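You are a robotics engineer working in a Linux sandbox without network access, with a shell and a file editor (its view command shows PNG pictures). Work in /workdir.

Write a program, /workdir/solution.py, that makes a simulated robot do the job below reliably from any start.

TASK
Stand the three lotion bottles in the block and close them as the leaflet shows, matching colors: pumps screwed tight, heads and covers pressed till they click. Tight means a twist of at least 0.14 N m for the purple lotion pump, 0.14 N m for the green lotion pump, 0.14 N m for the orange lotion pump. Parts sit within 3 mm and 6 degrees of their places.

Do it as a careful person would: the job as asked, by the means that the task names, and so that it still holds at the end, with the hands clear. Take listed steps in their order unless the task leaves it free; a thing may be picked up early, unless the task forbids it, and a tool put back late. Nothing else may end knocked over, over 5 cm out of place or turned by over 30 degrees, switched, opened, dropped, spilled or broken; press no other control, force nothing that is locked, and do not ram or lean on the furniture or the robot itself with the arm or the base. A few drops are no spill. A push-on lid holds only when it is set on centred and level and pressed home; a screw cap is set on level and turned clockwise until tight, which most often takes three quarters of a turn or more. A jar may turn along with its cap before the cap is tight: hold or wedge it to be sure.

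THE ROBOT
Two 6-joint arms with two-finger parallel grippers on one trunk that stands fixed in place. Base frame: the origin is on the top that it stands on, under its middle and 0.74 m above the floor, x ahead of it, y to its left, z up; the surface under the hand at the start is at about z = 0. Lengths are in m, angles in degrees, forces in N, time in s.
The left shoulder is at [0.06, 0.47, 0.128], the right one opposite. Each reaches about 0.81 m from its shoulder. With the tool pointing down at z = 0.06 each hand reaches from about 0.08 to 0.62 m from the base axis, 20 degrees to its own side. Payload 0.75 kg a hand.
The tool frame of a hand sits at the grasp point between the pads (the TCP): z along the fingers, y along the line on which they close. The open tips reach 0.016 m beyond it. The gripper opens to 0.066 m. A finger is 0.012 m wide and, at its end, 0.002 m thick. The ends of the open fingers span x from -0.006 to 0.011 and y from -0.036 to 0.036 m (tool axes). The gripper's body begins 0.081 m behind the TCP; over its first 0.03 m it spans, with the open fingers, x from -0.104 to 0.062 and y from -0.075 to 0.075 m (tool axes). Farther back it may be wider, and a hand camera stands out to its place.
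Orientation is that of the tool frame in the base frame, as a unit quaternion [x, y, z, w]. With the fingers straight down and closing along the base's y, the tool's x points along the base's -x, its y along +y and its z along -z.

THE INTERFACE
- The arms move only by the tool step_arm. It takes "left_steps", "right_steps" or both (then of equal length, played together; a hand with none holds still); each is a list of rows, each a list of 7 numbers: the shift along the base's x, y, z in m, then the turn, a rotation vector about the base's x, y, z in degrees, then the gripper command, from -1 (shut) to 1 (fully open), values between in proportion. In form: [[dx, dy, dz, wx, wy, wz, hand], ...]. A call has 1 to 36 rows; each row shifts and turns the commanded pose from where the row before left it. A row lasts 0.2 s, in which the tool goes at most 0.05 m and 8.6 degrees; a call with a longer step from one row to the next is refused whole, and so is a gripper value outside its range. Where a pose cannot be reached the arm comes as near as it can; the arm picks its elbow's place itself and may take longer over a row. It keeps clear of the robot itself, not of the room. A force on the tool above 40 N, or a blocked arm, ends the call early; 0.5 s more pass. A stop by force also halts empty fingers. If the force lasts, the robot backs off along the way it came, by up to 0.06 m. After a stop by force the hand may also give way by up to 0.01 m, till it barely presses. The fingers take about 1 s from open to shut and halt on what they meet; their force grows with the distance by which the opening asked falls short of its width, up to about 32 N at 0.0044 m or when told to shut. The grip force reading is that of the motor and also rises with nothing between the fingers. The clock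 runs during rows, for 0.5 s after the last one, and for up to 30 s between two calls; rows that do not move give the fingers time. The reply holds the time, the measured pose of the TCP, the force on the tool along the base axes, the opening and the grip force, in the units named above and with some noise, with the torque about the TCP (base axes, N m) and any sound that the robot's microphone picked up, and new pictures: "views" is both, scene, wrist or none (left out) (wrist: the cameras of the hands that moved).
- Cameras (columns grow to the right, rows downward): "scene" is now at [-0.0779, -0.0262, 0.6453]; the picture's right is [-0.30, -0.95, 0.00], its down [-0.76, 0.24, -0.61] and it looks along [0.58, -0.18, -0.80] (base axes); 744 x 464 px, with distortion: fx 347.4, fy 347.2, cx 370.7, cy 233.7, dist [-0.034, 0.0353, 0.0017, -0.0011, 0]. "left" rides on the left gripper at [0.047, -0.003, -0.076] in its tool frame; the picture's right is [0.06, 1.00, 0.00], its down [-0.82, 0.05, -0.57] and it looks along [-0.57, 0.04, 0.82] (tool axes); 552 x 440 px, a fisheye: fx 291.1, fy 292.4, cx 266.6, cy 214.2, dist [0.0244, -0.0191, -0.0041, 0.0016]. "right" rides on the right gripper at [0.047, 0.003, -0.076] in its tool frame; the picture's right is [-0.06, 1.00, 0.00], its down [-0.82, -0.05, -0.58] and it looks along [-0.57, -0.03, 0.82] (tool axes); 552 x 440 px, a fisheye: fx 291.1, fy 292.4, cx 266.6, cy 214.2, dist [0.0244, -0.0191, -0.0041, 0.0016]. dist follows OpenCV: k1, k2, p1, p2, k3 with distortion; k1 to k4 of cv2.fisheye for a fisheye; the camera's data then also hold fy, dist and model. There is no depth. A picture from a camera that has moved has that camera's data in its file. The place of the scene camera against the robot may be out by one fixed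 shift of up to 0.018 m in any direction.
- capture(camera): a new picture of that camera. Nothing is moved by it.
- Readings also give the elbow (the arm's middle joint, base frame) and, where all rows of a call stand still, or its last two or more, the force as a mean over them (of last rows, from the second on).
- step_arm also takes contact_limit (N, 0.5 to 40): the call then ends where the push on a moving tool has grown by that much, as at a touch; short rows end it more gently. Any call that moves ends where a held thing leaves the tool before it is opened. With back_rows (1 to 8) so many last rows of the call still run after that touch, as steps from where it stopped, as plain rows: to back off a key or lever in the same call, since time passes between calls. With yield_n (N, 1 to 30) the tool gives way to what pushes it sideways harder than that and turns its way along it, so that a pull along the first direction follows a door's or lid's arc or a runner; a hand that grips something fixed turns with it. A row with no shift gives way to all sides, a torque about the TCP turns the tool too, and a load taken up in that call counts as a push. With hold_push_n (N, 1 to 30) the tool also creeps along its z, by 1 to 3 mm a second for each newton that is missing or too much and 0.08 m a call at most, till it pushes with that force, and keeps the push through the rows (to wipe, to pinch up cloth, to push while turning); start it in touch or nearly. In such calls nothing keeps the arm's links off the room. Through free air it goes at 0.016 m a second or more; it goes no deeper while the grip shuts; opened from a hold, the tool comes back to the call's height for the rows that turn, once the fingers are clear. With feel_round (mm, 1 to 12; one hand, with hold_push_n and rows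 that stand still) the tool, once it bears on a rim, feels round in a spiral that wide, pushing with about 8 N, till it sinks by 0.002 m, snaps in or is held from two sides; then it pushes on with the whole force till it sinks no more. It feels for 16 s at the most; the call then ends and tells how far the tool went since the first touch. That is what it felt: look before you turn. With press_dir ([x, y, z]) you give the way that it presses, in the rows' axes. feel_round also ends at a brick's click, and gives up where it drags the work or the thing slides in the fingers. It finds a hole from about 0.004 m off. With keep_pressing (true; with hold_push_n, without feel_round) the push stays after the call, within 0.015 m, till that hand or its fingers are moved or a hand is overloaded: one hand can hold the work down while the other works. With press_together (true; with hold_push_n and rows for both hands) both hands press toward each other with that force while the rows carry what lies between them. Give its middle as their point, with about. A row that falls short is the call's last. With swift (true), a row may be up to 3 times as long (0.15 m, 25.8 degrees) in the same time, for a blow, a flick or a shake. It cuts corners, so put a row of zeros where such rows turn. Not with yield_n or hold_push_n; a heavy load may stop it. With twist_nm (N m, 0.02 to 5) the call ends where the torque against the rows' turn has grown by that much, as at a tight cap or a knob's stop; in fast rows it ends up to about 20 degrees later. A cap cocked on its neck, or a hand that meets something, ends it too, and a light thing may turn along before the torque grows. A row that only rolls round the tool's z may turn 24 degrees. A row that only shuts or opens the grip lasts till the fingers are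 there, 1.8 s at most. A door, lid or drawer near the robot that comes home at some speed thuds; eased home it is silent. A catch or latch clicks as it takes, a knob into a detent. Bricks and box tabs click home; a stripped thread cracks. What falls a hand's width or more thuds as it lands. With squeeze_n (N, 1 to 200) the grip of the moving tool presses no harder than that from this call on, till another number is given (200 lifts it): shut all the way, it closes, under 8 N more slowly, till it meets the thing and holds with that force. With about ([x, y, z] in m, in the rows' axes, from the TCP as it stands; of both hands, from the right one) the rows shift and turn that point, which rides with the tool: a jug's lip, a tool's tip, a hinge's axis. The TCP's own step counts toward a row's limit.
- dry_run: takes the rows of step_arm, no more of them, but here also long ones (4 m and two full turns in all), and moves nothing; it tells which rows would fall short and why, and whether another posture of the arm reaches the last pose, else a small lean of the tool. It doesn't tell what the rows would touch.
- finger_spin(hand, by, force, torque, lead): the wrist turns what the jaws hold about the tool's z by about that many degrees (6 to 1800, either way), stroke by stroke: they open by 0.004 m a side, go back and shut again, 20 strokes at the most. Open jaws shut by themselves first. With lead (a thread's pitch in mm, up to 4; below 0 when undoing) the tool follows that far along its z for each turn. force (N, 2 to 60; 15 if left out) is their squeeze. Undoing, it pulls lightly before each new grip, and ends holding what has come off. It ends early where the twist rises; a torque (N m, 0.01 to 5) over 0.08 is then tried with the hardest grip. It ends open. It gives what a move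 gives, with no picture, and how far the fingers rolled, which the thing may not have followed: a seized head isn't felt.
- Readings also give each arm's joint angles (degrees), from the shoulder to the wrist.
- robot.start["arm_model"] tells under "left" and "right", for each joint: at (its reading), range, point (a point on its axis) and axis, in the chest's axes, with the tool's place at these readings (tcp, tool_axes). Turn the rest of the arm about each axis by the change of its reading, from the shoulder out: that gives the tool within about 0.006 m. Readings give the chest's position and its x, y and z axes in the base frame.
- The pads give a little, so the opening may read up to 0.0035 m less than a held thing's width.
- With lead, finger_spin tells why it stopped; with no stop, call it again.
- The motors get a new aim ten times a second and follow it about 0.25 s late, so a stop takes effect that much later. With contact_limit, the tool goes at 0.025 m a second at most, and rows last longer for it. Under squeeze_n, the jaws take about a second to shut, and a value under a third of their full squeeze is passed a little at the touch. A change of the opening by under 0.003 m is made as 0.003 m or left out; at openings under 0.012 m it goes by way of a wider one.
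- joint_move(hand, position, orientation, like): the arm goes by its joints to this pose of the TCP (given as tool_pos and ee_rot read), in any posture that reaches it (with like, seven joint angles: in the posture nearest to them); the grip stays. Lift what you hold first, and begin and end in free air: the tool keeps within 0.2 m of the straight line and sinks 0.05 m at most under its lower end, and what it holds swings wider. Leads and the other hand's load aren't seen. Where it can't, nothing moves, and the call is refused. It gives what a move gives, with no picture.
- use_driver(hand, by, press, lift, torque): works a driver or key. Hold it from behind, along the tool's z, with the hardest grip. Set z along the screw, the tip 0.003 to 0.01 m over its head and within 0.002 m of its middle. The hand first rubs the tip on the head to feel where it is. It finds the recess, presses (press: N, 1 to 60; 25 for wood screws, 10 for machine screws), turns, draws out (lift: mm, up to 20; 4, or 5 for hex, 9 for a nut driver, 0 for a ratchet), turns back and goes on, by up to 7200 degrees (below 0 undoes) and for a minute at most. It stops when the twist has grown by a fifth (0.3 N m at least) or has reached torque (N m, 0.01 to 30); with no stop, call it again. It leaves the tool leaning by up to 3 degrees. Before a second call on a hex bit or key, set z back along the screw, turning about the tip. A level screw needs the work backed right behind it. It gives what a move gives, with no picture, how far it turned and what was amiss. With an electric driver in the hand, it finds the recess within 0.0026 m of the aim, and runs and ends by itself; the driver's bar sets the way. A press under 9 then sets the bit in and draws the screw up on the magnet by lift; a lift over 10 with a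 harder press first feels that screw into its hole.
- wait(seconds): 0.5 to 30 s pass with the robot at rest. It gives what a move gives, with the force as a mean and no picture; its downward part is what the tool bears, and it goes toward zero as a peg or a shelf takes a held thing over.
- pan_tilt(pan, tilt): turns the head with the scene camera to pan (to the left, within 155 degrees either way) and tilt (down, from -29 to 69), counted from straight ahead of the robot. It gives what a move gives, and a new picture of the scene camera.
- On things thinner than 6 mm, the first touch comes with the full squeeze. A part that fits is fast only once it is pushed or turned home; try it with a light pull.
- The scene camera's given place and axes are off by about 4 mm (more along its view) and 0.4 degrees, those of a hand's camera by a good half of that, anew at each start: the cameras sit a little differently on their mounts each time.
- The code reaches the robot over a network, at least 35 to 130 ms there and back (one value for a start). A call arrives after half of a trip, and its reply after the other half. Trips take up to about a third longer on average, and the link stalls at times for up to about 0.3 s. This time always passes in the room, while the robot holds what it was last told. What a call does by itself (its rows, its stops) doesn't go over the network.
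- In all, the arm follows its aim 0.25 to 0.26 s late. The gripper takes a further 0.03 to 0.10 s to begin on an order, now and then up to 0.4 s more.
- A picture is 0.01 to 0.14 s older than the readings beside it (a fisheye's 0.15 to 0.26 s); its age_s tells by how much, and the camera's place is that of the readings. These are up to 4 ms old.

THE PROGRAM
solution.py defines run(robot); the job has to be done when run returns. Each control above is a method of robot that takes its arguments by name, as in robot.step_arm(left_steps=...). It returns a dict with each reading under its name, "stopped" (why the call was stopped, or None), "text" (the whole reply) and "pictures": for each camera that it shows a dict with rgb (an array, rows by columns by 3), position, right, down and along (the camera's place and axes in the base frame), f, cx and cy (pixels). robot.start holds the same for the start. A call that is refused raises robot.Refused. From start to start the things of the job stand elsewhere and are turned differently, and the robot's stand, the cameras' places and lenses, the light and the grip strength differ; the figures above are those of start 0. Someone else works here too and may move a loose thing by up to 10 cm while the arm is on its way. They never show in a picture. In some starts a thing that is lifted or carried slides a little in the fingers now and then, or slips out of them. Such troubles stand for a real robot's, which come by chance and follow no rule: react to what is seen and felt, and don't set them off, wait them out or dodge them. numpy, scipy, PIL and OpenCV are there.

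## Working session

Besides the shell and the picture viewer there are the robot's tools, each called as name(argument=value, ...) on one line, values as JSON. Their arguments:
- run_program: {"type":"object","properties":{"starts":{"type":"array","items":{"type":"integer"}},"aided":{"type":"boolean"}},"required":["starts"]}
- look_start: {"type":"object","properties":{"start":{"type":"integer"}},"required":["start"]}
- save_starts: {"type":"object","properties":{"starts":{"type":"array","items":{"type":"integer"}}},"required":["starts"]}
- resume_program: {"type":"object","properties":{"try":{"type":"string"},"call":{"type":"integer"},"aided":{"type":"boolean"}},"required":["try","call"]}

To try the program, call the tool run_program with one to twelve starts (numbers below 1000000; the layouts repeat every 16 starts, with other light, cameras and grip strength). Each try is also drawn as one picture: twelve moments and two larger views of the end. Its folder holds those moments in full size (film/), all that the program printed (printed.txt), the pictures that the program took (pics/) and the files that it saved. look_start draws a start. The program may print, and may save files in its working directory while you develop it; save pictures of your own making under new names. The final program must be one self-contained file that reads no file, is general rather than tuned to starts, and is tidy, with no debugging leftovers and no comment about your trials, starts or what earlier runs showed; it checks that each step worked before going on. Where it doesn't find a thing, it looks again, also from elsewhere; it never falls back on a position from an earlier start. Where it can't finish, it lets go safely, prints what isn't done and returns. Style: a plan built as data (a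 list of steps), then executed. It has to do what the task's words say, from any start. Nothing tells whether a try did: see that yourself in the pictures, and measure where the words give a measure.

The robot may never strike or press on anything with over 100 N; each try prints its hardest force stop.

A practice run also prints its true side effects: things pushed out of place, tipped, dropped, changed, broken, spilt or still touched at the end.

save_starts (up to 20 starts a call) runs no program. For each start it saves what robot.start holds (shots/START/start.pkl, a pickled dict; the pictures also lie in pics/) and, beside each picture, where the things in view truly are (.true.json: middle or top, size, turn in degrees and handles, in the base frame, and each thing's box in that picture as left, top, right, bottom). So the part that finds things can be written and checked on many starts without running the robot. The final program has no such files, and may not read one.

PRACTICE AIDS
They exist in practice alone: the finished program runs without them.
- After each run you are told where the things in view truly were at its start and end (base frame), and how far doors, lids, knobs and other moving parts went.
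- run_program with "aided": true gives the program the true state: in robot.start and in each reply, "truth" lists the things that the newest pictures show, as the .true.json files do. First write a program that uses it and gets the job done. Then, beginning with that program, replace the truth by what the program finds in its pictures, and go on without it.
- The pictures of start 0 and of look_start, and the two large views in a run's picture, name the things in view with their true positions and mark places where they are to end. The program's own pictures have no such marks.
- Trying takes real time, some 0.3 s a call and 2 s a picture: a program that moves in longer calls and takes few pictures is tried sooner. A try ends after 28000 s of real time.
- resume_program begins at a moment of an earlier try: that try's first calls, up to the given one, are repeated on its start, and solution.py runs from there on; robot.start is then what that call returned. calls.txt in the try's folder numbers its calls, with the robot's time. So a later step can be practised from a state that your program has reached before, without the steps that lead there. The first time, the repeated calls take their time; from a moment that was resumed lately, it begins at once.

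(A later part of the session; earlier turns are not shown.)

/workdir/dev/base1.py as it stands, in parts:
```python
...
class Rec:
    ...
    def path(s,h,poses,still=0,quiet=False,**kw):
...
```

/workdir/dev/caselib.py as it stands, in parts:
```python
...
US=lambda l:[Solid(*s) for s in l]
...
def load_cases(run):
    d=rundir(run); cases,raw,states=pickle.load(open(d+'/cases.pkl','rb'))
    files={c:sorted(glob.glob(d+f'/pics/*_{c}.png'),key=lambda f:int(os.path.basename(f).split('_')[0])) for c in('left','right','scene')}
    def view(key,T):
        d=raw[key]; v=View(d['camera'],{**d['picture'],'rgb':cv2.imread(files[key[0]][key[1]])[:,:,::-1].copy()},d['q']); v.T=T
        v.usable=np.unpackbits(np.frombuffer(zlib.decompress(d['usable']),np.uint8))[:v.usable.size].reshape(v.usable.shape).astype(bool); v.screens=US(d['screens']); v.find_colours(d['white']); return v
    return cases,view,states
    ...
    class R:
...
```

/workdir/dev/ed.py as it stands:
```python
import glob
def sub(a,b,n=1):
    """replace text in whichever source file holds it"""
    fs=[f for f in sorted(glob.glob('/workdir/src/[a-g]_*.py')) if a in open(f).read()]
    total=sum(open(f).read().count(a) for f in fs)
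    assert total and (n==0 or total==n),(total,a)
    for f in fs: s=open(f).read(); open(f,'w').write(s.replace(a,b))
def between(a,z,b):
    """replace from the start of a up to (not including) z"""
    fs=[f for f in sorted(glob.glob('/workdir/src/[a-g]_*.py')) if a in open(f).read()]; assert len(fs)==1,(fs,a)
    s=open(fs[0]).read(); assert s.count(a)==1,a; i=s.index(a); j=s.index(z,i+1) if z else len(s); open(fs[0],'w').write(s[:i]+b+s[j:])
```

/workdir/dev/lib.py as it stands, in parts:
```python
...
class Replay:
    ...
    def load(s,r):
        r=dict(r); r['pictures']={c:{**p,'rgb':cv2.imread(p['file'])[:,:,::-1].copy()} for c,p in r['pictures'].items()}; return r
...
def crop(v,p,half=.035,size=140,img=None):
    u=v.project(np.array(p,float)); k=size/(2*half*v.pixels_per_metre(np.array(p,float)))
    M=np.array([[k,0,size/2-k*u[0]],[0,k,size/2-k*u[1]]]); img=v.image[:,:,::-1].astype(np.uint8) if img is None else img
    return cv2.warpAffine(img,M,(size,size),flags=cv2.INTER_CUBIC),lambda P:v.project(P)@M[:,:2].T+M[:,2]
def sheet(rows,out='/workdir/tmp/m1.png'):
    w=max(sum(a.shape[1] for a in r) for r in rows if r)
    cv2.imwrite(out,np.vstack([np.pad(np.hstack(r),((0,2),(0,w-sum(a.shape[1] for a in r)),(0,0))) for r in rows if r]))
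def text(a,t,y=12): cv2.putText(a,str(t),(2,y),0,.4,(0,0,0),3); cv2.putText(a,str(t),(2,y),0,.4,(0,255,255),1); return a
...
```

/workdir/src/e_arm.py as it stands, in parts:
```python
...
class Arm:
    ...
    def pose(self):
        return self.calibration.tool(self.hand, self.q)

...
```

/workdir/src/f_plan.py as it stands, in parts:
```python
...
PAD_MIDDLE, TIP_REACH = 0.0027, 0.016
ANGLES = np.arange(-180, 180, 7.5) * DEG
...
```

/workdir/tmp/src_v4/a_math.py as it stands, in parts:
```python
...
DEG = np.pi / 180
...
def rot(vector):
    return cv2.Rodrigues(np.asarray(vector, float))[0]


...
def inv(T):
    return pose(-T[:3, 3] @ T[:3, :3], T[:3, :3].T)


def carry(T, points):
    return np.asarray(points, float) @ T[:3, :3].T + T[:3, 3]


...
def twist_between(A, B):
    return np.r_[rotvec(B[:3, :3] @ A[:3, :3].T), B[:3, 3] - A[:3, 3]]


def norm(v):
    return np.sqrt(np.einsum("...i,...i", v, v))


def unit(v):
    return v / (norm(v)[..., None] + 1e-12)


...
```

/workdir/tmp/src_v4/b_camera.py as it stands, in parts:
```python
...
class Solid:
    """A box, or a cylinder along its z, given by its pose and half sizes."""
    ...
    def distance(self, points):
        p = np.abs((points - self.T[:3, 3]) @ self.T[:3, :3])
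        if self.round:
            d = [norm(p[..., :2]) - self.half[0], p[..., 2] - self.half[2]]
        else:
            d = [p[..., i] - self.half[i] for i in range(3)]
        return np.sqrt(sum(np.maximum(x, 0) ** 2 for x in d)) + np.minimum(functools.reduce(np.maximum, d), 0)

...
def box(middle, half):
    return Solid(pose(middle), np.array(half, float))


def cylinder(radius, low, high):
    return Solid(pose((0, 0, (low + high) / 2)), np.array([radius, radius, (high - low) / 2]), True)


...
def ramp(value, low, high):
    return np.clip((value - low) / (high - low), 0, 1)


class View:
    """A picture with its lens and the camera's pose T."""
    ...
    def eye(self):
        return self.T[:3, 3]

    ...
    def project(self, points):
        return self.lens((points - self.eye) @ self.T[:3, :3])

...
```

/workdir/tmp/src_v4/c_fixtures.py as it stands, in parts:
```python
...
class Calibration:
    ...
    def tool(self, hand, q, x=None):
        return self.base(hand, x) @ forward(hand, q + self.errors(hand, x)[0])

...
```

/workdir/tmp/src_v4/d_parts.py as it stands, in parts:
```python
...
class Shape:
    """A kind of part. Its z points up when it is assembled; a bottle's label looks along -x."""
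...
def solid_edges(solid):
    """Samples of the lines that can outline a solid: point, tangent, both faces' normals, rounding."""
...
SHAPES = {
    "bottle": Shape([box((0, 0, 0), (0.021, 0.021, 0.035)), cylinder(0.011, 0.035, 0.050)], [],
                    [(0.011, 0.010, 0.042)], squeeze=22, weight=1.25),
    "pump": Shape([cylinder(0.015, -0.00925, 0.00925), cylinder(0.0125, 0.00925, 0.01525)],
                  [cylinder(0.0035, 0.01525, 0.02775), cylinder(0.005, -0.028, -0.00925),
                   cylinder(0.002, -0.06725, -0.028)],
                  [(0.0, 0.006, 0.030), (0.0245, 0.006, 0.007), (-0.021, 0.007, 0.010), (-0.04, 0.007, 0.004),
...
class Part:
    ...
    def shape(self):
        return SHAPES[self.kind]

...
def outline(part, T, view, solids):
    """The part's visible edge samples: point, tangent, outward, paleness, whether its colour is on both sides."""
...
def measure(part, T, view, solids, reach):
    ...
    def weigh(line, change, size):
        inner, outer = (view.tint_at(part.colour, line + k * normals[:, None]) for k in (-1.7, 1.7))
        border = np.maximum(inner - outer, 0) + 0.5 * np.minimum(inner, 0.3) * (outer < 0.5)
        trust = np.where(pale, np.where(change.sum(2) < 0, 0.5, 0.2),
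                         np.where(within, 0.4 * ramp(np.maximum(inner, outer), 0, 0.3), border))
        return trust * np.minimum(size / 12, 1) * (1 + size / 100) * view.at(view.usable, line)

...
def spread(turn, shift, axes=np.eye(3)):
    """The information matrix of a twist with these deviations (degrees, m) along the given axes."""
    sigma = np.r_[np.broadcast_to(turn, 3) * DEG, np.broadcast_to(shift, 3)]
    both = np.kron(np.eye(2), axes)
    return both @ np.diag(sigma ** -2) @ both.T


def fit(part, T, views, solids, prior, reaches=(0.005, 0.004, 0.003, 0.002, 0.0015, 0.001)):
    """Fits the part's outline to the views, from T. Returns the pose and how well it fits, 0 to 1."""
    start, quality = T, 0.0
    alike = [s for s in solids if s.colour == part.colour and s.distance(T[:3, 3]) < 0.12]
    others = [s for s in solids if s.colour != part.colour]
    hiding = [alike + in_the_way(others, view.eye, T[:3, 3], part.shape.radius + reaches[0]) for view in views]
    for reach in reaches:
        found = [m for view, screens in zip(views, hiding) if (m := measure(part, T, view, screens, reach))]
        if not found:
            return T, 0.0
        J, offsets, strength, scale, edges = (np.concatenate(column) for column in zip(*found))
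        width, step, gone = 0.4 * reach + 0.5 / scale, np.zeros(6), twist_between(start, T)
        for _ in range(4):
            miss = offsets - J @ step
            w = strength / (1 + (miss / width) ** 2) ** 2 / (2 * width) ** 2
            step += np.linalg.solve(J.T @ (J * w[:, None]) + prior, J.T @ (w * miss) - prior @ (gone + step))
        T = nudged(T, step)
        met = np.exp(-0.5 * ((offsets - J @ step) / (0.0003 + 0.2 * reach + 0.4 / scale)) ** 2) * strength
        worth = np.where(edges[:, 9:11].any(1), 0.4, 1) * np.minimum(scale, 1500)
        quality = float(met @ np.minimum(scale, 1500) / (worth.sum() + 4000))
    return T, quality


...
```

```bash
cd /workdir/dev && cat > t45.py <<'E'
from caselib import *
ims=[]
for a in sys.argv[1:]:
    run,call=a.split(':')[:2]; cases,view,_=load_cases(run)
    c=[c for c in cases if c['call']==int(call)][0]
    part=Part(c['colour'],c['kind']); v=view(*c['views'][0]); S=US(c['solids']); T=c['result'][0]
    img=(255*(v.image[:,:,::-1]/255)**.6).astype(np.uint8)
    im,px=crop(v,carry(T,.005*Z*(c['kind']=='pump')),.026 if c['kind']!='bottle' else .05,380,img)
    for e in outline(part,T,v,S): cv2.circle(im,tuple((px(e[:3])*4).round().astype(int)),5,(0,0,255) if e[9] else (255,255,0) if e[10] else (0,255,255),-1,cv2.LINE_AA,2)
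    ims.append(text(im,'%s %s q%.2f'%(call,c['kind'],c['result'][1])))
sheet([ims[i:i+4] for i in range(0,len(ims),4)])
E
python3 t45.py 024_start19:134 024_start19:179 024_start19:204 024_start19:287 024_start18:140 024_start16:245 024_start25:61 024_start19:268
```

```text
(no output)
```

View /workdir/tmp/m1.png

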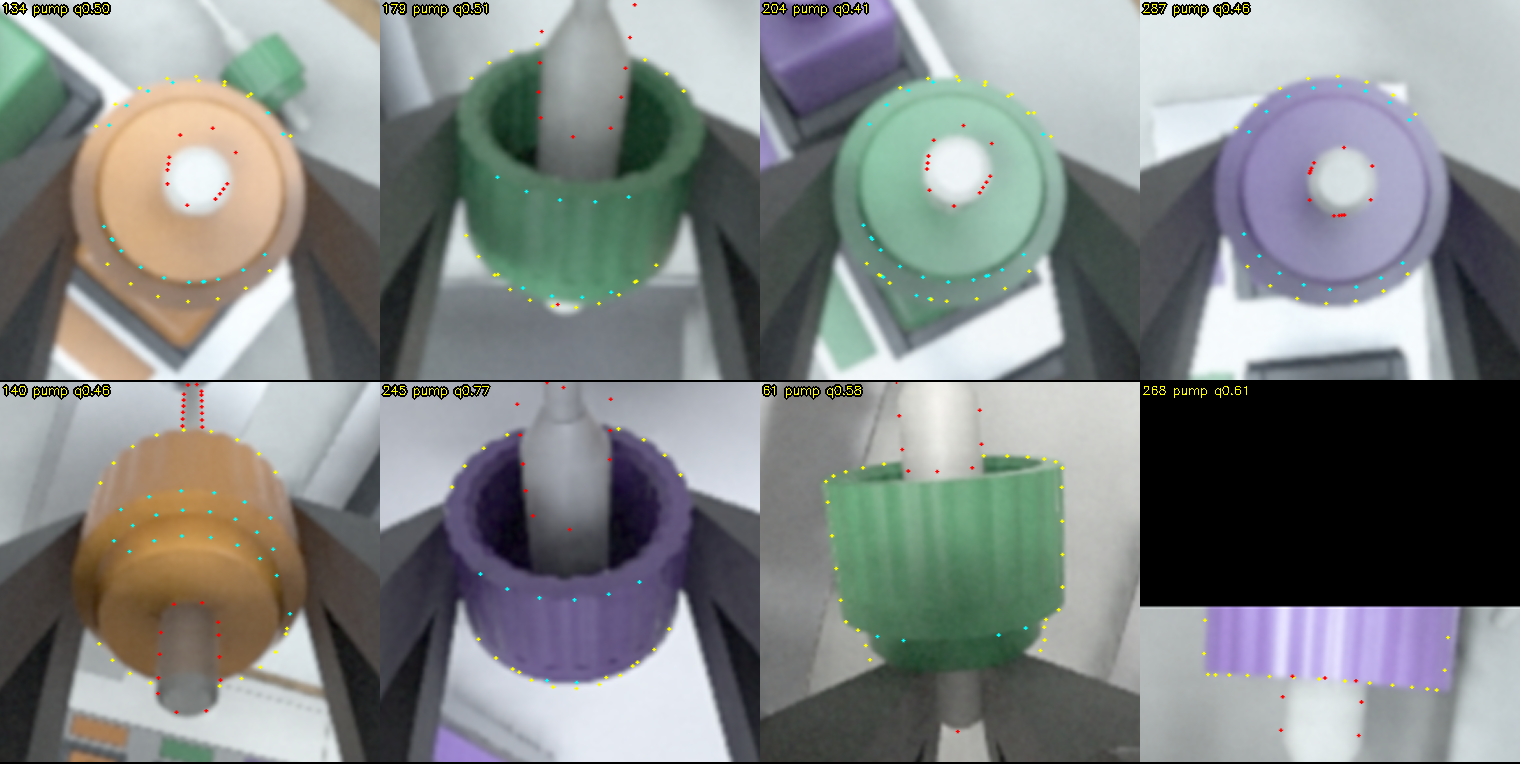

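```bash
cd /workdir/dev && python3 t45.py 024_start19:382 024_start19:470 024_start25:631 024_start19:400 024_start19:540 024_start19:522 024_start16:661 023_start13:562 024_start25:103 024_start25:125 024_start19:70 024_start19:111
```

```text
(no output)
```

View /workdir/tmp/m1.png

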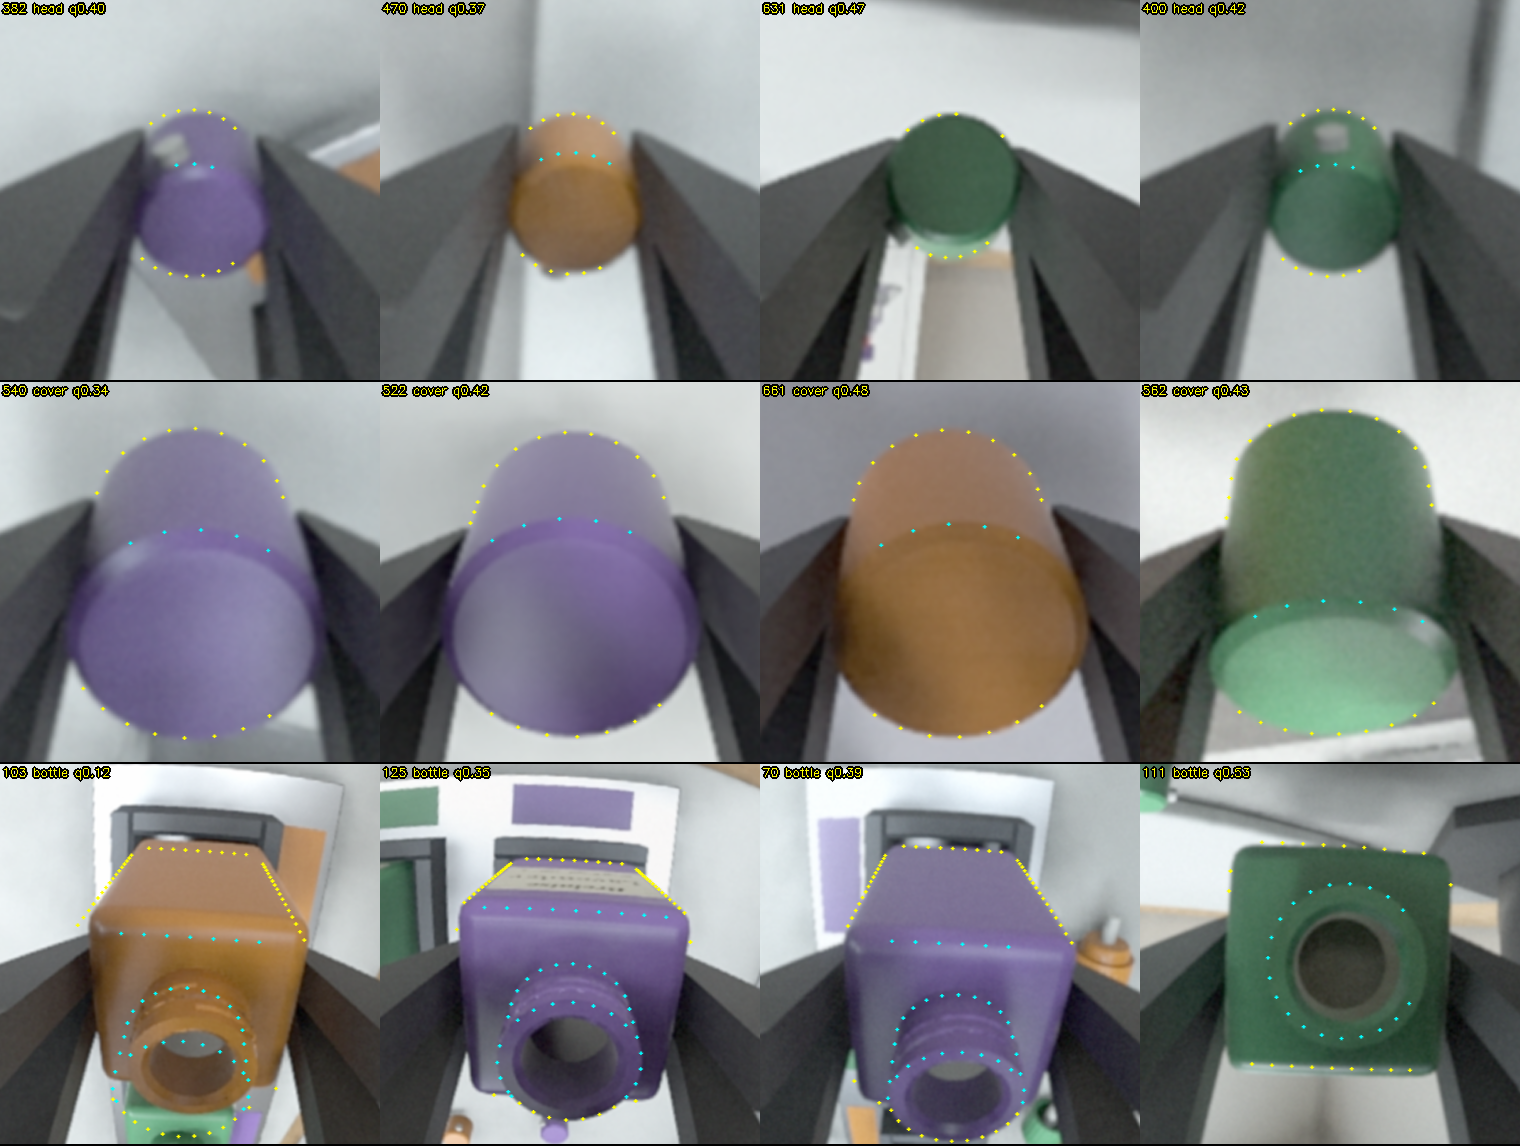

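```bash
cd /workdir/dev && cat inhand.py; python3 inhand.py 024_start25 96 110; python3 inhand.py 024_start19 105 118;  python3 inhand.py 023_start13 466 474; python3 inhand.py 023_start13 602 610;  python3 inhand.py 024_start16 263 272; python3 inhand.py 024_start16 64 70
```

```text
"""true middle of the held part in tool axes, per call"""
from caselib import *
def scan(run,a=0,b=10**9,verbose=False):
    d=rundir(run); cases,raw,states=pickle.load(open(d+'/cases.pkl','rb')); log=pickle.load(open(d+'/log.pkl','rb'))
    cal=Calibration(); cal.found=list(FIXTURES); last=None
    for i,(n,kw,r) in enumerate(log):
        st=[s for s in states if s[0]<=i]
        if not st or not a<=i<=b or 'refused' in r: continue
        cal.x=st[-1][3]; name=tname(*st[-1][2].split()); tr={t['name']:t for t in r.get('truth') or []}
        h=next((h for h in HANDS if h+'_steps' in kw),None)
        if not h or r[h+'_gripper_force']<10 or r[h+'_gripper_width']<.003 or name not in tr or st[-1][1] not in('place','set_aside'): last=None; continue
        q=inverse(h,pose(r[h+'_tool_pos'],Rotation.from_quat(r[h+'_ee_rot']).as_matrix())); T=cal.tool(h,q)
        b0=[t for t in log[0][2]['truth'] if t['name']=='white prep board'][0]; shift=cal.place('board')[:3,3]-[*b0['centre'][:2],0]
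        c=carry(inv(T),np.array(tr[name]['centre'])+shift)*1e3; t=tr[name]
        if verbose: print(i,name,c.round(1),'tilt',t.get('tilt'),'yaw',t['yaw'],'lean %.0f'%(np.arccos(-T[2,2])/DEG),{k:v for k,v in t.items() if k not in('name','centre','yaw','tilt','box','size')} if i==a else '')
        elif last is not None and norm(c-last)>2.5: print(run,i,name,last.round(1),c.round(1),[k for k in kw if 'steps' not in k])
        last=c
if __name__=='__main__':
    if len(sys.argv)==4 and sys.argv[2].isdigit(): scan(sys.argv[1],int(sys.argv[2]),int(sys.argv[3]),True)
    else:
        for r in sys.argv[1:]: scan(r)
98 orange lotion bottle [ 3.3 -1.2  9.5] tilt 0 yaw -90.0 lean 1 
99 orange lotion bottle [ 2.8 -1.3  9.6] tilt 0 yaw -90.0 lean 1 
100 orange lotion bottle [ 2.7 -1.1 10.1] tilt 0 yaw -90.0 lean 1 
101 orange lotion bottle [2.8 0.  9.6] tilt 5 yaw 178.0 lean 5 
102 orange lotion bottle [ 3.4  0.4 14.9] tilt 1 yaw 100.0 lean 1 
103 orange lotion bottle [ 3.4  0.5 14.7] tilt 1 yaw 100.0 lean 1 
104 orange lotion bottle [ 3.4  0.5 14.5] tilt 1 yaw 100.0 lean 1 
105 orange lotion bottle [ 3.5  0.7 15. ] tilt 1 yaw 100.0 lean 1 
106 orange lotion bottle [ 3.   0.8 15. ] tilt 1 yaw 100.0 lean 1 
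107 orange lotion bottle [ 3.1  0.5 14.5] tilt 1 yaw 99.0 lean 1 
108 orange lotion bottle [ 3.6  0.5 14.7] tilt 1 yaw 99.0 lean 1 
109 orange lotion bottle [ 3.6  0.5 14.7] tilt 1 yaw 99.0 lean 1 
109 green lotion bottle [ 2.5 -0.1  7.3] tilt 90 yaw 63.0 lean 60 
110 green lotion bottle [2.2 0.  7.6] tilt 89 yaw -99.0 lean 59 
111 green lotion bottle [2.2 0.1 7.8] tilt 89 yaw -99.0 lean 59 
112 green lotion bottle [-0.1 -0.5  7.8] tilt 0 yaw -90.0 lean 30 
113 green lotion bottle [ 0.1 -0.5  7.6] tilt 0 yaw -90.0 lean 30 
114 green lotion bottle [-0.9 -0.   7.5] tilt 1 yaw -89.0 lean 29 
115 green lotion bottle [-0.9  0.2  7.8] tilt 1 yaw -89.0 lean 29 
116 green lotion bottle [-0.7 -0.3  7.3] tilt 1 yaw -89.0 lean 28 
117 green lotion bottle [-0.9 -0.6  7.9] tilt 1 yaw -89.0 lean 29 
118 green lotion bottle [-0.5 -0.4  7.1] tilt 0 yaw -90.0 lean 29 
468 green pump head [ 2.1 -0.5 11.3] tilt 0 yaw -148.0 lean 9 
469 green pump head [ 2.3  0.1 11.2] tilt 0 yaw -147.0 lean 9 
470 green pump head [ 2.5 -0.  11.5] tilt 0 yaw -147.0 lean 9 
471 green pump head [ 1.  -0.2 10.9] tilt 12 yaw -71.0 lean 21 
472 green pump head [ 1.  -0.1 10.8] tilt 12 yaw -71.0 lean 21 
473 green pump head [ 0.9  0.2 11.3] tilt 12 yaw -70.0 lean 21 
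474 green pump head [ 2.2 -0.6 11.3] tilt 12 yaw -70.0 lean 21 
604 orange pump cover [ 1.4 -1.3  9.4] tilt 0 yaw 4.0 lean 9 
605 orange pump cover [ 1.1 -0.7 10.1] tilt 1 yaw 4.0 lean 8 
606 orange pump cover [ 1.4 -0.6 10.3] tilt 1 yaw 4.0 lean 8 
607 orange pump cover [ 1.   0.4 10.3] tilt 2 yaw -85.0 lean 8 
608 orange pump cover [ 1.2  0.3 10.3] tilt 2 yaw -85.0 lean 8 
609 orange pump cover [ 1.1  0.2 10.3] tilt 1 yaw -85.0 lean 8 
610 orange pump cover [ 0.9  0.3 10.5] tilt 1 yaw -85.0 lean 8 
263 purple lotion pump [-12.4   0.3  22.6] tilt 90 yaw -31.0 lean 46 {'foot_top_z': [0.044, 0.087]}
264 purple lotion pump [-11.8  -0.2  22.8] tilt 90 yaw -31.0 lean 46 
265 purple lotion pump [-14.    1.7  23.5] tilt 69 yaw 21.0 lean 43 
266 purple lotion pump [-16.3  -0.8  23.1] tilt 1 yaw 76.0 lean 45 
267 purple lotion pump [-16.9  -0.9  23.5] tilt 1 yaw 76.0 lean 45 
268 purple lotion pump [-15.6  -0.5  23.8] tilt 14 yaw 84.0 lean 55 
269 purple lotion pump [-16.    0.2  23.3] tilt 14 yaw 84.0 lean 55 
270 purple lotion pump [-16.   -0.1  24.5] tilt 9 yaw 76.0 lean 32 
271 purple lotion pump [-15.9  -0.1  24.4] tilt 9 yaw 76.0 lean 32 
272 purple lotion pump [-16.   -0.6  24.1] tilt 9 yaw 76.0 lean 32 
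64 green lotion bottle [ 5.3 -0.2 10.7] tilt 1 yaw 152.0 lean 8 {'foot_top_z': [0.01, 0.096]}
65 green lotion bottle [ 5.1  0.5 10.2] tilt 1 yaw 152.0 lean 8 
66 green lotion bottle [ 5.3  0.3 10.7] tilt 1 yaw 152.0 lean 8 
67 green lotion bottle [ 3.2  1.  13.6] tilt 1 yaw -90.0 lean 9 
68 green lotion bottle [ 3.2  1.2 13.7] tilt 1 yaw -90.0 lean 9 
69 green lotion bottle [ 3.5  0.9 13.7] tilt 0 yaw -89.0 lean 8 
70 green lotion bottle [ 3.7  0.4 13.5] tilt 1 yaw -90.0 lean 8 
```

```bash
cd /workdir && python3 - <<'E'
import sys; sys.path.insert(0,'dev')
from ed import *
between('''def solid_edges(solid):''','''SHAPES = {''','''def solid_edges(solid):
    """Samples of the lines that can outline a solid: point, tangent, both faces' normals, rounding."""
    r, _, h = solid.half
    sides, low, high = (24, ROUNDING[0], min(ROUNDING[1], r / 4)) if solid.round else (4, ROUNDING[2], ROUNDING[2])
    rows, count = [], max(2, round(h / 0.002))
    for k in range(sides):
        out, along = rot(Z * 2 * np.pi * k / sides).T[:2]
        beside = rot(Z * 2 * np.pi / sides) @ out
        corner = (r - low) * (unit(out + beside) if solid.round else out + beside)
        rows += [[*corner + z * Z, *Z, *out, *beside, low] for z in (h - high) * ((2 * np.arange(count) + 1) / count - 1)]
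        for end, bevel in ((-1, low), (1, high)) if r > 0.005 or k % 2 == 0 else ():
            rows += [[*(r - bevel) * (out + s * along) + end * (h - bevel) * Z, *along, *out, *end * Z, bevel]
                     for s in ([0] if solid.round else np.linspace(-0.9, 0.9, 9))]
    rows = np.array(rows)
    return np.c_[carry(solid.T, rows[:, :3]), rows[:, 3:]]


ROUNDING = [0.0004, 0.0012, 0.004]
''')
E
cd dev && cat > t46.py <<'E'
"""collect close-up cases into one small pickle"""
from caselib import *
out=[]
for run in ['023_start0','023_start13','024_start16','024_start18','024_start19','024_start25']:
    cases,view,_=load_cases(run); seen=set()
    for c in cases:
        if c['what']=='confirm' or (c['call'],c['kind'],c['what']) in seen: continue
        seen.add((c['call'],c['kind'],c['what'])); v=view(*c['views'][0]); T=c['result'][0]
        if norm(v.eye-T[:3,3])>.2: continue
        u=v.project(T[:3,3]).astype(int); R=130
        x0,y0=max(u[0]-R,0),max(u[1]-R,0); s=np.s_[y0:y0+2*R,x0:x0+2*R]
        v.image=v.image[s].astype(np.float16); v.usable=v.usable[s].copy(); v.usable[:3]=v.usable[-3:]=v.usable[:,:3]=v.usable[:,-3:]=False; v.framed=None; v.tint={c['colour']:v.tint[c['colour']][s].copy()}; v.centre=v.centre-[x0,y0]
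        out.append(dict(run=run,call=c['call'],what=c['what'],colour=c['colour'],kind=c['kind'],start=c['T'],T=T,q=c['result'][1],view=v.__dict__|{'screens':[]},solids=[s for s in c['solids'] if Solid(*s).distance(T[:3,3])<.15],prior=c['prior']))
pickle.dump(out,open('../tmp/close.pkl','wb')); print(len(out),{k:sum(c['kind']==k for c in out) for k in SHAPES})
E
python3 t46.py; ls -la ../tmp/close.pkl
```

```text
343 {'bottle': 78, 'pump': 145, 'head': 61, 'cover': 59}
-rw-r--r-- 1 agent agent 187096030 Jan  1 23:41 ../tmp/close.pkl
```

```bash
cd /workdir/dev && cat > closelib.py <<'E'
from caselib import *
def close_cases(kind=None):
    out=[]
    for c in pickle.load(open('../tmp/close.pkl','rb')):
        if kind and c['kind']!=kind: continue
        v=View.__new__(View); v.__dict__=c['view']; v.image=v.image.astype(np.float32); c['view']=v; c['solids']=US(c['solids']); c['part']=Part(c['colour'],c['kind']); out.append(c)
    return out
E
cat > t47.py <<'E'
from closelib import *
import lib
kind=sys.argv[1]; C=[c for c in close_cases(kind) if c['q']>.4]; C=C[::max(1,len(C)//55)]; old=SHAPES[kind]
P={'pump':dict(r=15,lo=-9.25,hi=9.25,r2=12,top=15.25,rs=3.4,stem=27.75,rb=4.8,body=-25,rt=2,b0=.4,b1=1.2),
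   'head':dict(r=8.5,h=8.5,b0=.4,b1=1.2),'cover':dict(r=15,h=17,b0=.4,b1=1.2),'bottle':dict(r=21,h=35,rn=11,top=50,b2=4)}[kind]
def build(P):
    p={k:v/1e3 for k,v in P.items()}; R=lib.ROUNDING; R[0]=p.get('b0',.0004); R[1]=p.get('b1',.0012); R[2]=p.get('b2',.004)
    if kind=='pump': s=Shape([cylinder(p['r'],p['lo'],p['hi']),cylinder(p['r2'],p['hi'],p['top'])],[cylinder(p['rs'],p['top'],p['stem']),cylinder(p['rb'],p['body'],p['lo']),cylinder(p['rt'],-.06725,p['body'])],old.grips)
    elif kind=='bottle': s=Shape([box((0,0,0),(p['r'],p['r'],p['h'])),cylinder(p['rn'],p['h'],p['top'])],[],old.grips)
    else: s=Shape([cylinder(p['r'],-p['h'],p['h'])],[],old.grips)
    lib.SHAPES[kind]=s
def score(P):
    build(P); return np.mean([fit(c['part'],c['T'],[c['view']],c['solids'],spread(2,.002),(.0015,.001,.0006))[1] for c in C])
best=score(P); print(kind,len(C),'start %.4f'%best,flush=True)
for step in (.6,.3):
    for k in P:
        if k in('lo',) or (k=='r'): continue
        st=step*(3 if k=='body' else 1)
        for sgn in (1,-1):
            moved=False
            while True:
                Q={**P,k:P[k]+sgn*st}
                if Q[k]<0 and k[0]=='b' and k!='body': break
                s=score(Q)
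                if s<best+.0008: break
                P,best,moved=Q,s,True
            if moved: break
    print('%.4f'%best,{k:round(v,2) for k,v in P.items()},flush=True)
E
(timeout 550 python3 t47.py pump & (python3 t47.py head; python3 t47.py cover; timeout 300 python3 t47.py bottle); wait)
```

```text
head 50 start 0.6336
pump 65 start 0.6748
0.6336 {'r': 8.5, 'h': 8.5, 'b0': 0.4, 'b1': 1.2}
0.6336 {'r': 8.5, 'h': 8.5, 'b0': 0.4, 'b1': 1.2}
cover 56 start 0.6348
0.6389 {'r': 15, 'h': 17, 'b0': 0.4, 'b1': 0.6}
0.6399 {'r': 15, 'h': 17, 'b0': 0.7, 'b1': 0.6}
bottle 70 start 0.6197
0.6778 {'r': 15, 'lo': -9.25, 'hi': 9.85, 'r2': 12, 'top': 15.25, 'rs': 3.4, 'stem': 27.75, 'rb': 4.8, 'body': -25, 'rt': 2, 'b0': 0.4, 'b1': 1.2}
0.6226 {'r': 21, 'h': 34.4, 'rn': 11, 'top': 50.6, 'b2': 4}
0.6373 {'r': 21, 'h': 35.0, 'rn': 11.3, 'top': 50.3, 'b2': 4}
0.6788 {'r': 15, 'lo': -9.25, 'hi': 9.85, 'r2': 12, 'top': 15.25, 'rs': 3.4, 'stem': 27.75, 'rb': 4.8, 'body': -25, 'rt': 1.7, 'b0': 0.4, 'b1': 1.2}
```

```bash
cd /workdir && python3 - <<'E'
import sys; sys.path.insert(0,'dev')
from ed import *
sub('''(24, ROUNDING[0], min(ROUNDING[1], r / 4)) if solid.round else (4, ROUNDING[2], ROUNDING[2])''','''(24, 0.0005, min(0.001, r / 4)) if solid.round else (4, 0.004, 0.004)''')
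sub('''ROUNDING = [0.0004, 0.0012, 0.004]
''','')
sub('cylinder(0.011, 0.035, 0.050)','cylinder(0.0113, 0.035, 0.0502)')
sub('''[cylinder(0.015, -0.00925, 0.00925), cylinder(0.0125, 0.00925, 0.01525)],
                  [cylinder(0.0035, 0.01525, 0.02775), cylinder(0.005, -0.028, -0.00925),
                   cylinder(0.002, -0.06725, -0.028)],''','''[cylinder(0.015, -0.00925, 0.0096), cylinder(0.0118, 0.0096, 0.01525)],
                  [cylinder(0.0034, 0.01525, 0.02775), cylinder(0.0048, -0.0255, -0.00925),
                   cylinder(0.0018, -0.06725, -0.0255)],''')
sub('''        trust = np.where(pale, np.where(change.sum(2) < 0, 0.5, 0.2),
                         np.where(within, 0.4 * ramp(np.maximum(inner, outer), 0, 0.3), border))
''','''        rim = np.maximum(np.where(change.sum(2) < 0, 0.5, 0.2), within * (outer - inner))
        trust = np.where(pale, rim, np.where(within, 0.4 * ramp(np.maximum(inner, outer), 0, 0.3), border))
''')
sub("worth = np.where(edges[:, 9:11].any(1), 0.4, 1) * np.minimum(scale, 1500)","worth = np.array([1, 0.4, 0.8])[edges[:, 9:11].sum(1).astype(int)] * np.minimum(scale, 1500)")
E
cd dev && cat > t48.py <<'E'
"""in-hand benchmark: made-up slides"""
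from closelib import *
MOUNT={'left':pose((.047,-.00282,-.0757),rot(np.array([-28.07,-26.46,83.66])*DEG)),'right':pose((.047,.00282,-.0757),rot(np.array([-26.87,-28.54,90.24])*DEG))}
pads=pose((PAD_MIDDLE,0,.01))
def bench(kinds,methods,reps=2,show=False):
  for kind in kinds:
    C=[c for c in close_cases(kind) if c['what']=='fit_from' and c['q']>.335]; rng=np.random.default_rng(1); res={m:[] for m in methods}; tm={m:0 for m in methods}
    for c in C:
        v,part=c['view'],c['part']; tool=v.T@inv(MOUNT[v.camera]); true,q0=fit(part,c['T'],[v],c['solids'],spread((1,1,1),(.001,.0006,.001),tool[:3,:3]),(.002,.0015,.001))
        for k in range(reps+1):
            a=rng.uniform(0,2*np.pi); slide=pose(np.array([np.cos(a),0,np.sin(a)])*(rng.uniform(.002,.008) if k else .0007),rot(Y*rng.uniform(-1,1)*(6 if k else .5)*DEG))
            grip=pads@slide@inv(pads)@inv(tool)@true
            for m,f in methods.items():
                t=time.time(); T,q=f(part,v,tool,grip,c['solids']); tm[m]+=time.time()-t; e=inv(true)@T; tip=carry(e,part.shape.bottom*Z)-part.shape.bottom*Z
                res[m].append((k,norm(tip[:2])*1e3,abs(tip[2])*1e3,np.arccos(min(e[2,2],1))/DEG,q,q0))
                if show and (res[m][-1][1]>2.5): print('   ',m,c['run'],c['call'],k,np.array(res[m][-1][1:]))
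    for m in methods:
        r=np.array(res[m]); s=''
        for nm,w in(('still',r[:,0]==0),('slid',r[:,0]>0)): s+=' | %s lateral med %.2f p90 %.2f >2.5mm %d/%d axial p90 %.1f tilt p90 %.1f'%(nm,np.median(r[w,1]),np.percentile(r[w,1],90),(r[w,1]>2.5).sum(),w.sum(),np.percentile(r[w,2],90),np.percentile(r[w,3],90))
        print(kind,m,s,'q0 min %.2f med %.2f'%(r[:,5].min(),np.median(r[:,5])),'%.2fs'%(tm[m]/len(r)),flush=True)
def make(turn=3,shift=.003,step=.005,margin=.05,turns=(0,),reaches=(.004,.003,.002,.0015,.001),pen=0.,first=(2,.002)):
    def f(part,v,tool,grip,solids):
        def fit_from(slide,turn,shift): return fit(part,tool@pads@slide@inv(pads)@grip,[v],solids,spread((1,turn,1),(shift,.0006,shift),tool[:3,:3]),reaches)
        T,q=fit_from(np.eye(4),*first)
        fits=[fit_from(pose(rot(Y*a)@X*step,rot(Y*t*DEG)),turn,shift) for a in ANGLES[::8] for t in turns]
        P=spread(5,.006)
        def worth(f): w=twist_between(tool@grip,f[0]); return f[1]-pen*w@P@w
        b=max(fits,key=worth)
        return b if worth(b)>worth((T,q))+margin else (T,q)
    return f
if __name__=='__main__':
    bench(sys.argv[1].split(','),{a:eval('make(%s)'%a) for a in sys.argv[2:]})
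E
(timeout 560 python3 t48.py pump,head margin=9 margin=.05 margin=.03,pen=.02 > ../tmp/o1.txt & timeout 560 python3 t48.py bottle,cover margin=9 margin=.05 margin=.03,pen=.02 > ../tmp/o2.txt; wait); cat ../tmp/o1.txt ../tmp/o2.txt
```

```text
pump margin=9  | still lateral med 0.24 p90 0.58 >2.5mm 0/49 axial p90 0.8 tilt p90 0.5 | slid lateral med 4.29 p90 9.12 >2.5mm 65/98 axial p90 5.1 tilt p90 5.3 q0 min 0.32 med 0.61 0.08s
pump margin=.05  | still lateral med 0.25 p90 0.63 >2.5mm 0/49 axial p90 1.0 tilt p90 0.6 | slid lateral med 2.65 p90 6.28 >2.5mm 50/98 axial p90 2.7 tilt p90 4.8 q0 min 0.32 med 0.61 0.08s
pump margin=.03,pen=.02  | still lateral med 0.27 p90 0.71 >2.5mm 0/49 axial p90 1.1 tilt p90 0.6 | slid lateral med 2.84 p90 6.28 >2.5mm 52/98 axial p90 2.5 tilt p90 4.8 q0 min 0.32 med 0.61 0.08s
head margin=9  | still lateral med 0.22 p90 0.32 >2.5mm 0/21 axial p90 0.6 tilt p90 0.4 | slid lateral med 2.70 p90 6.26 >2.5mm 22/42 axial p90 5.8 tilt p90 5.5 q0 min 0.38 med 0.53 0.05s
head margin=.05  | still lateral med 0.22 p90 0.32 >2.5mm 0/21 axial p90 0.6 tilt p90 0.4 | slid lateral med 0.63 p90 2.29 >2.5mm 2/42 axial p90 3.3 tilt p90 5.5 q0 min 0.38 med 0.53 0.05s
head margin=.03,pen=.02  | still lateral med 0.22 p90 0.32 >2.5mm 0/21 axial p90 0.6 tilt p90 0.4 | slid lateral med 0.66 p90 2.29 >2.5mm 2/42 axial p90 3.3 tilt p90 5.5 q0 min 0.38 med 0.53 0.05s
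bottle margin=9  | still lateral med 0.10 p90 0.28 >2.5mm 0/37 axial p90 0.6 tilt p90 0.3 | slid lateral med 2.32 p90 8.08 >2.5mm 35/74 axial p90 5.5 tilt p90 5.5 q0 min 0.35 med 0.55 0.06s
bottle margin=.05  | still lateral med 0.10 p90 0.28 >2.5mm 0/37 axial p90 0.6 tilt p90 0.4 | slid lateral med 0.49 p90 4.73 >2.5mm 15/74 axial p90 2.7 tilt p90 4.9 q0 min 0.35 med 0.55 0.06s
bottle margin=.03,pen=.02  | still lateral med 0.10 p90 0.28 >2.5mm 0/37 axial p90 0.6 tilt p90 0.4 | slid lateral med 0.49 p90 4.73 >2.5mm 15/74 axial p90 3.0 tilt p90 4.9 q0 min 0.35 med 0.55 0.06s
cover margin=9  | still lateral med 0.18 p90 0.37 >2.5mm 0/26 axial p90 0.5 tilt p90 0.4 | slid lateral med 2.44 p90 5.73 >2.5mm 24/52 axial p90 5.9 tilt p90 5.2 q0 min 0.35 med 0.59 0.05s
cover margin=.05  | still lateral med 0.18 p90 0.44 >2.5mm 1/26 axial p90 0.6 tilt p90 0.5 | slid lateral med 0.52 p90 1.98 >2.5mm 3/52 axial p90 2.1 tilt p90 4.7 q0 min 0.35 med 0.59 0.05s
cover margin=.03,pen=.02  | still lateral med 0.18 p90 0.44 >2.5mm 1/26 axial p90 0.6 tilt p90 0.5 | slid lateral med 0.51 p90 1.98 >2.5mm 3/52 axial p90 2.1 tilt p90 4.7 q0 min 0.35 med 0.59 0.05s
```

```bash
cd /workdir/dev && R="reaches=(.004,.003,.002,.0012,.0007,.0005)"; (timeout 570 python3 t48.py pump "turn=12,shift=.006,$R" "turn=25,shift=.01,$R,margin=.03,first=(5,.003)" > ../tmp/o1.txt & timeout 570 python3 t48.py head,cover,bottle "turn=12,shift=.006,$R" "turn=25,shift=.01,$R,margin=.03,first=(5,.003)" > ../tmp/o2.txt; wait); cat ../tmp/o1.txt ../tmp/o2.txt | sed 's/reaches=([^)]*)//'
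```

```text
pump turn=12,shift=.006,  | still lateral med 0.39 p90 3.43 >2.5mm 7/49 axial p90 2.5 tilt p90 3.0 | slid lateral med 0.96 p90 6.50 >2.5mm 23/98 axial p90 2.4 tilt p90 4.7 q0 min 0.32 med 0.61 0.09s
pump turn=25,shift=.01,,margin=.03,first=(5,.003)  | still lateral med 0.61 p90 3.44 >2.5mm 10/49 axial p90 2.5 tilt p90 2.7 | slid lateral med 0.92 p90 4.86 >2.5mm 22/98 axial p90 2.5 tilt p90 3.3 q0 min 0.32 med 0.61 0.09s
head turn=12,shift=.006,  | still lateral med 0.31 p90 1.46 >2.5mm 1/21 axial p90 3.3 tilt p90 4.4 | slid lateral med 0.47 p90 1.49 >2.5mm 2/42 axial p90 2.7 tilt p90 5.9 q0 min 0.38 med 0.53 0.05s
head turn=25,shift=.01,,margin=.03,first=(5,.003)  | still lateral med 0.31 p90 1.59 >2.5mm 0/21 axial p90 2.9 tilt p90 5.4 | slid lateral med 0.45 p90 1.72 >2.5mm 2/42 axial p90 3.0 tilt p90 7.0 q0 min 0.38 med 0.53 0.05s
cover turn=12,shift=.006,  | still lateral med 0.19 p90 0.53 >2.5mm 1/26 axial p90 0.6 tilt p90 0.9 | slid lateral med 0.37 p90 1.03 >2.5mm 3/52 axial p90 1.2 tilt p90 3.7 q0 min 0.35 med 0.59 0.06s
cover turn=25,shift=.01,,margin=.03,first=(5,.003)  | still lateral med 0.19 p90 0.44 >2.5mm 1/26 axial p90 0.9 tilt p90 1.6 | slid lateral med 0.39 p90 2.13 >2.5mm 5/52 axial p90 1.6 tilt p90 4.4 q0 min 0.35 med 0.59 0.06s
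bottle turn=12,shift=.006,  | still lateral med 0.11 p90 0.36 >2.5mm 0/37 axial p90 0.6 tilt p90 0.5 | slid lateral med 0.19 p90 1.53 >2.5mm 6/74 axial p90 1.0 tilt p90 2.4 q0 min 0.35 med 0.55 0.08s
bottle turn=25,shift=.01,,margin=.03,first=(5,.003)  | still lateral med 0.11 p90 0.51 >2.5mm 0/37 axial p90 0.6 tilt p90 1.1 | slid lateral med 0.24 p90 0.96 >2.5mm 5/74 axial p90 1.0 tilt p90 1.8 q0 min 0.35 med 0.55 0.08s
```

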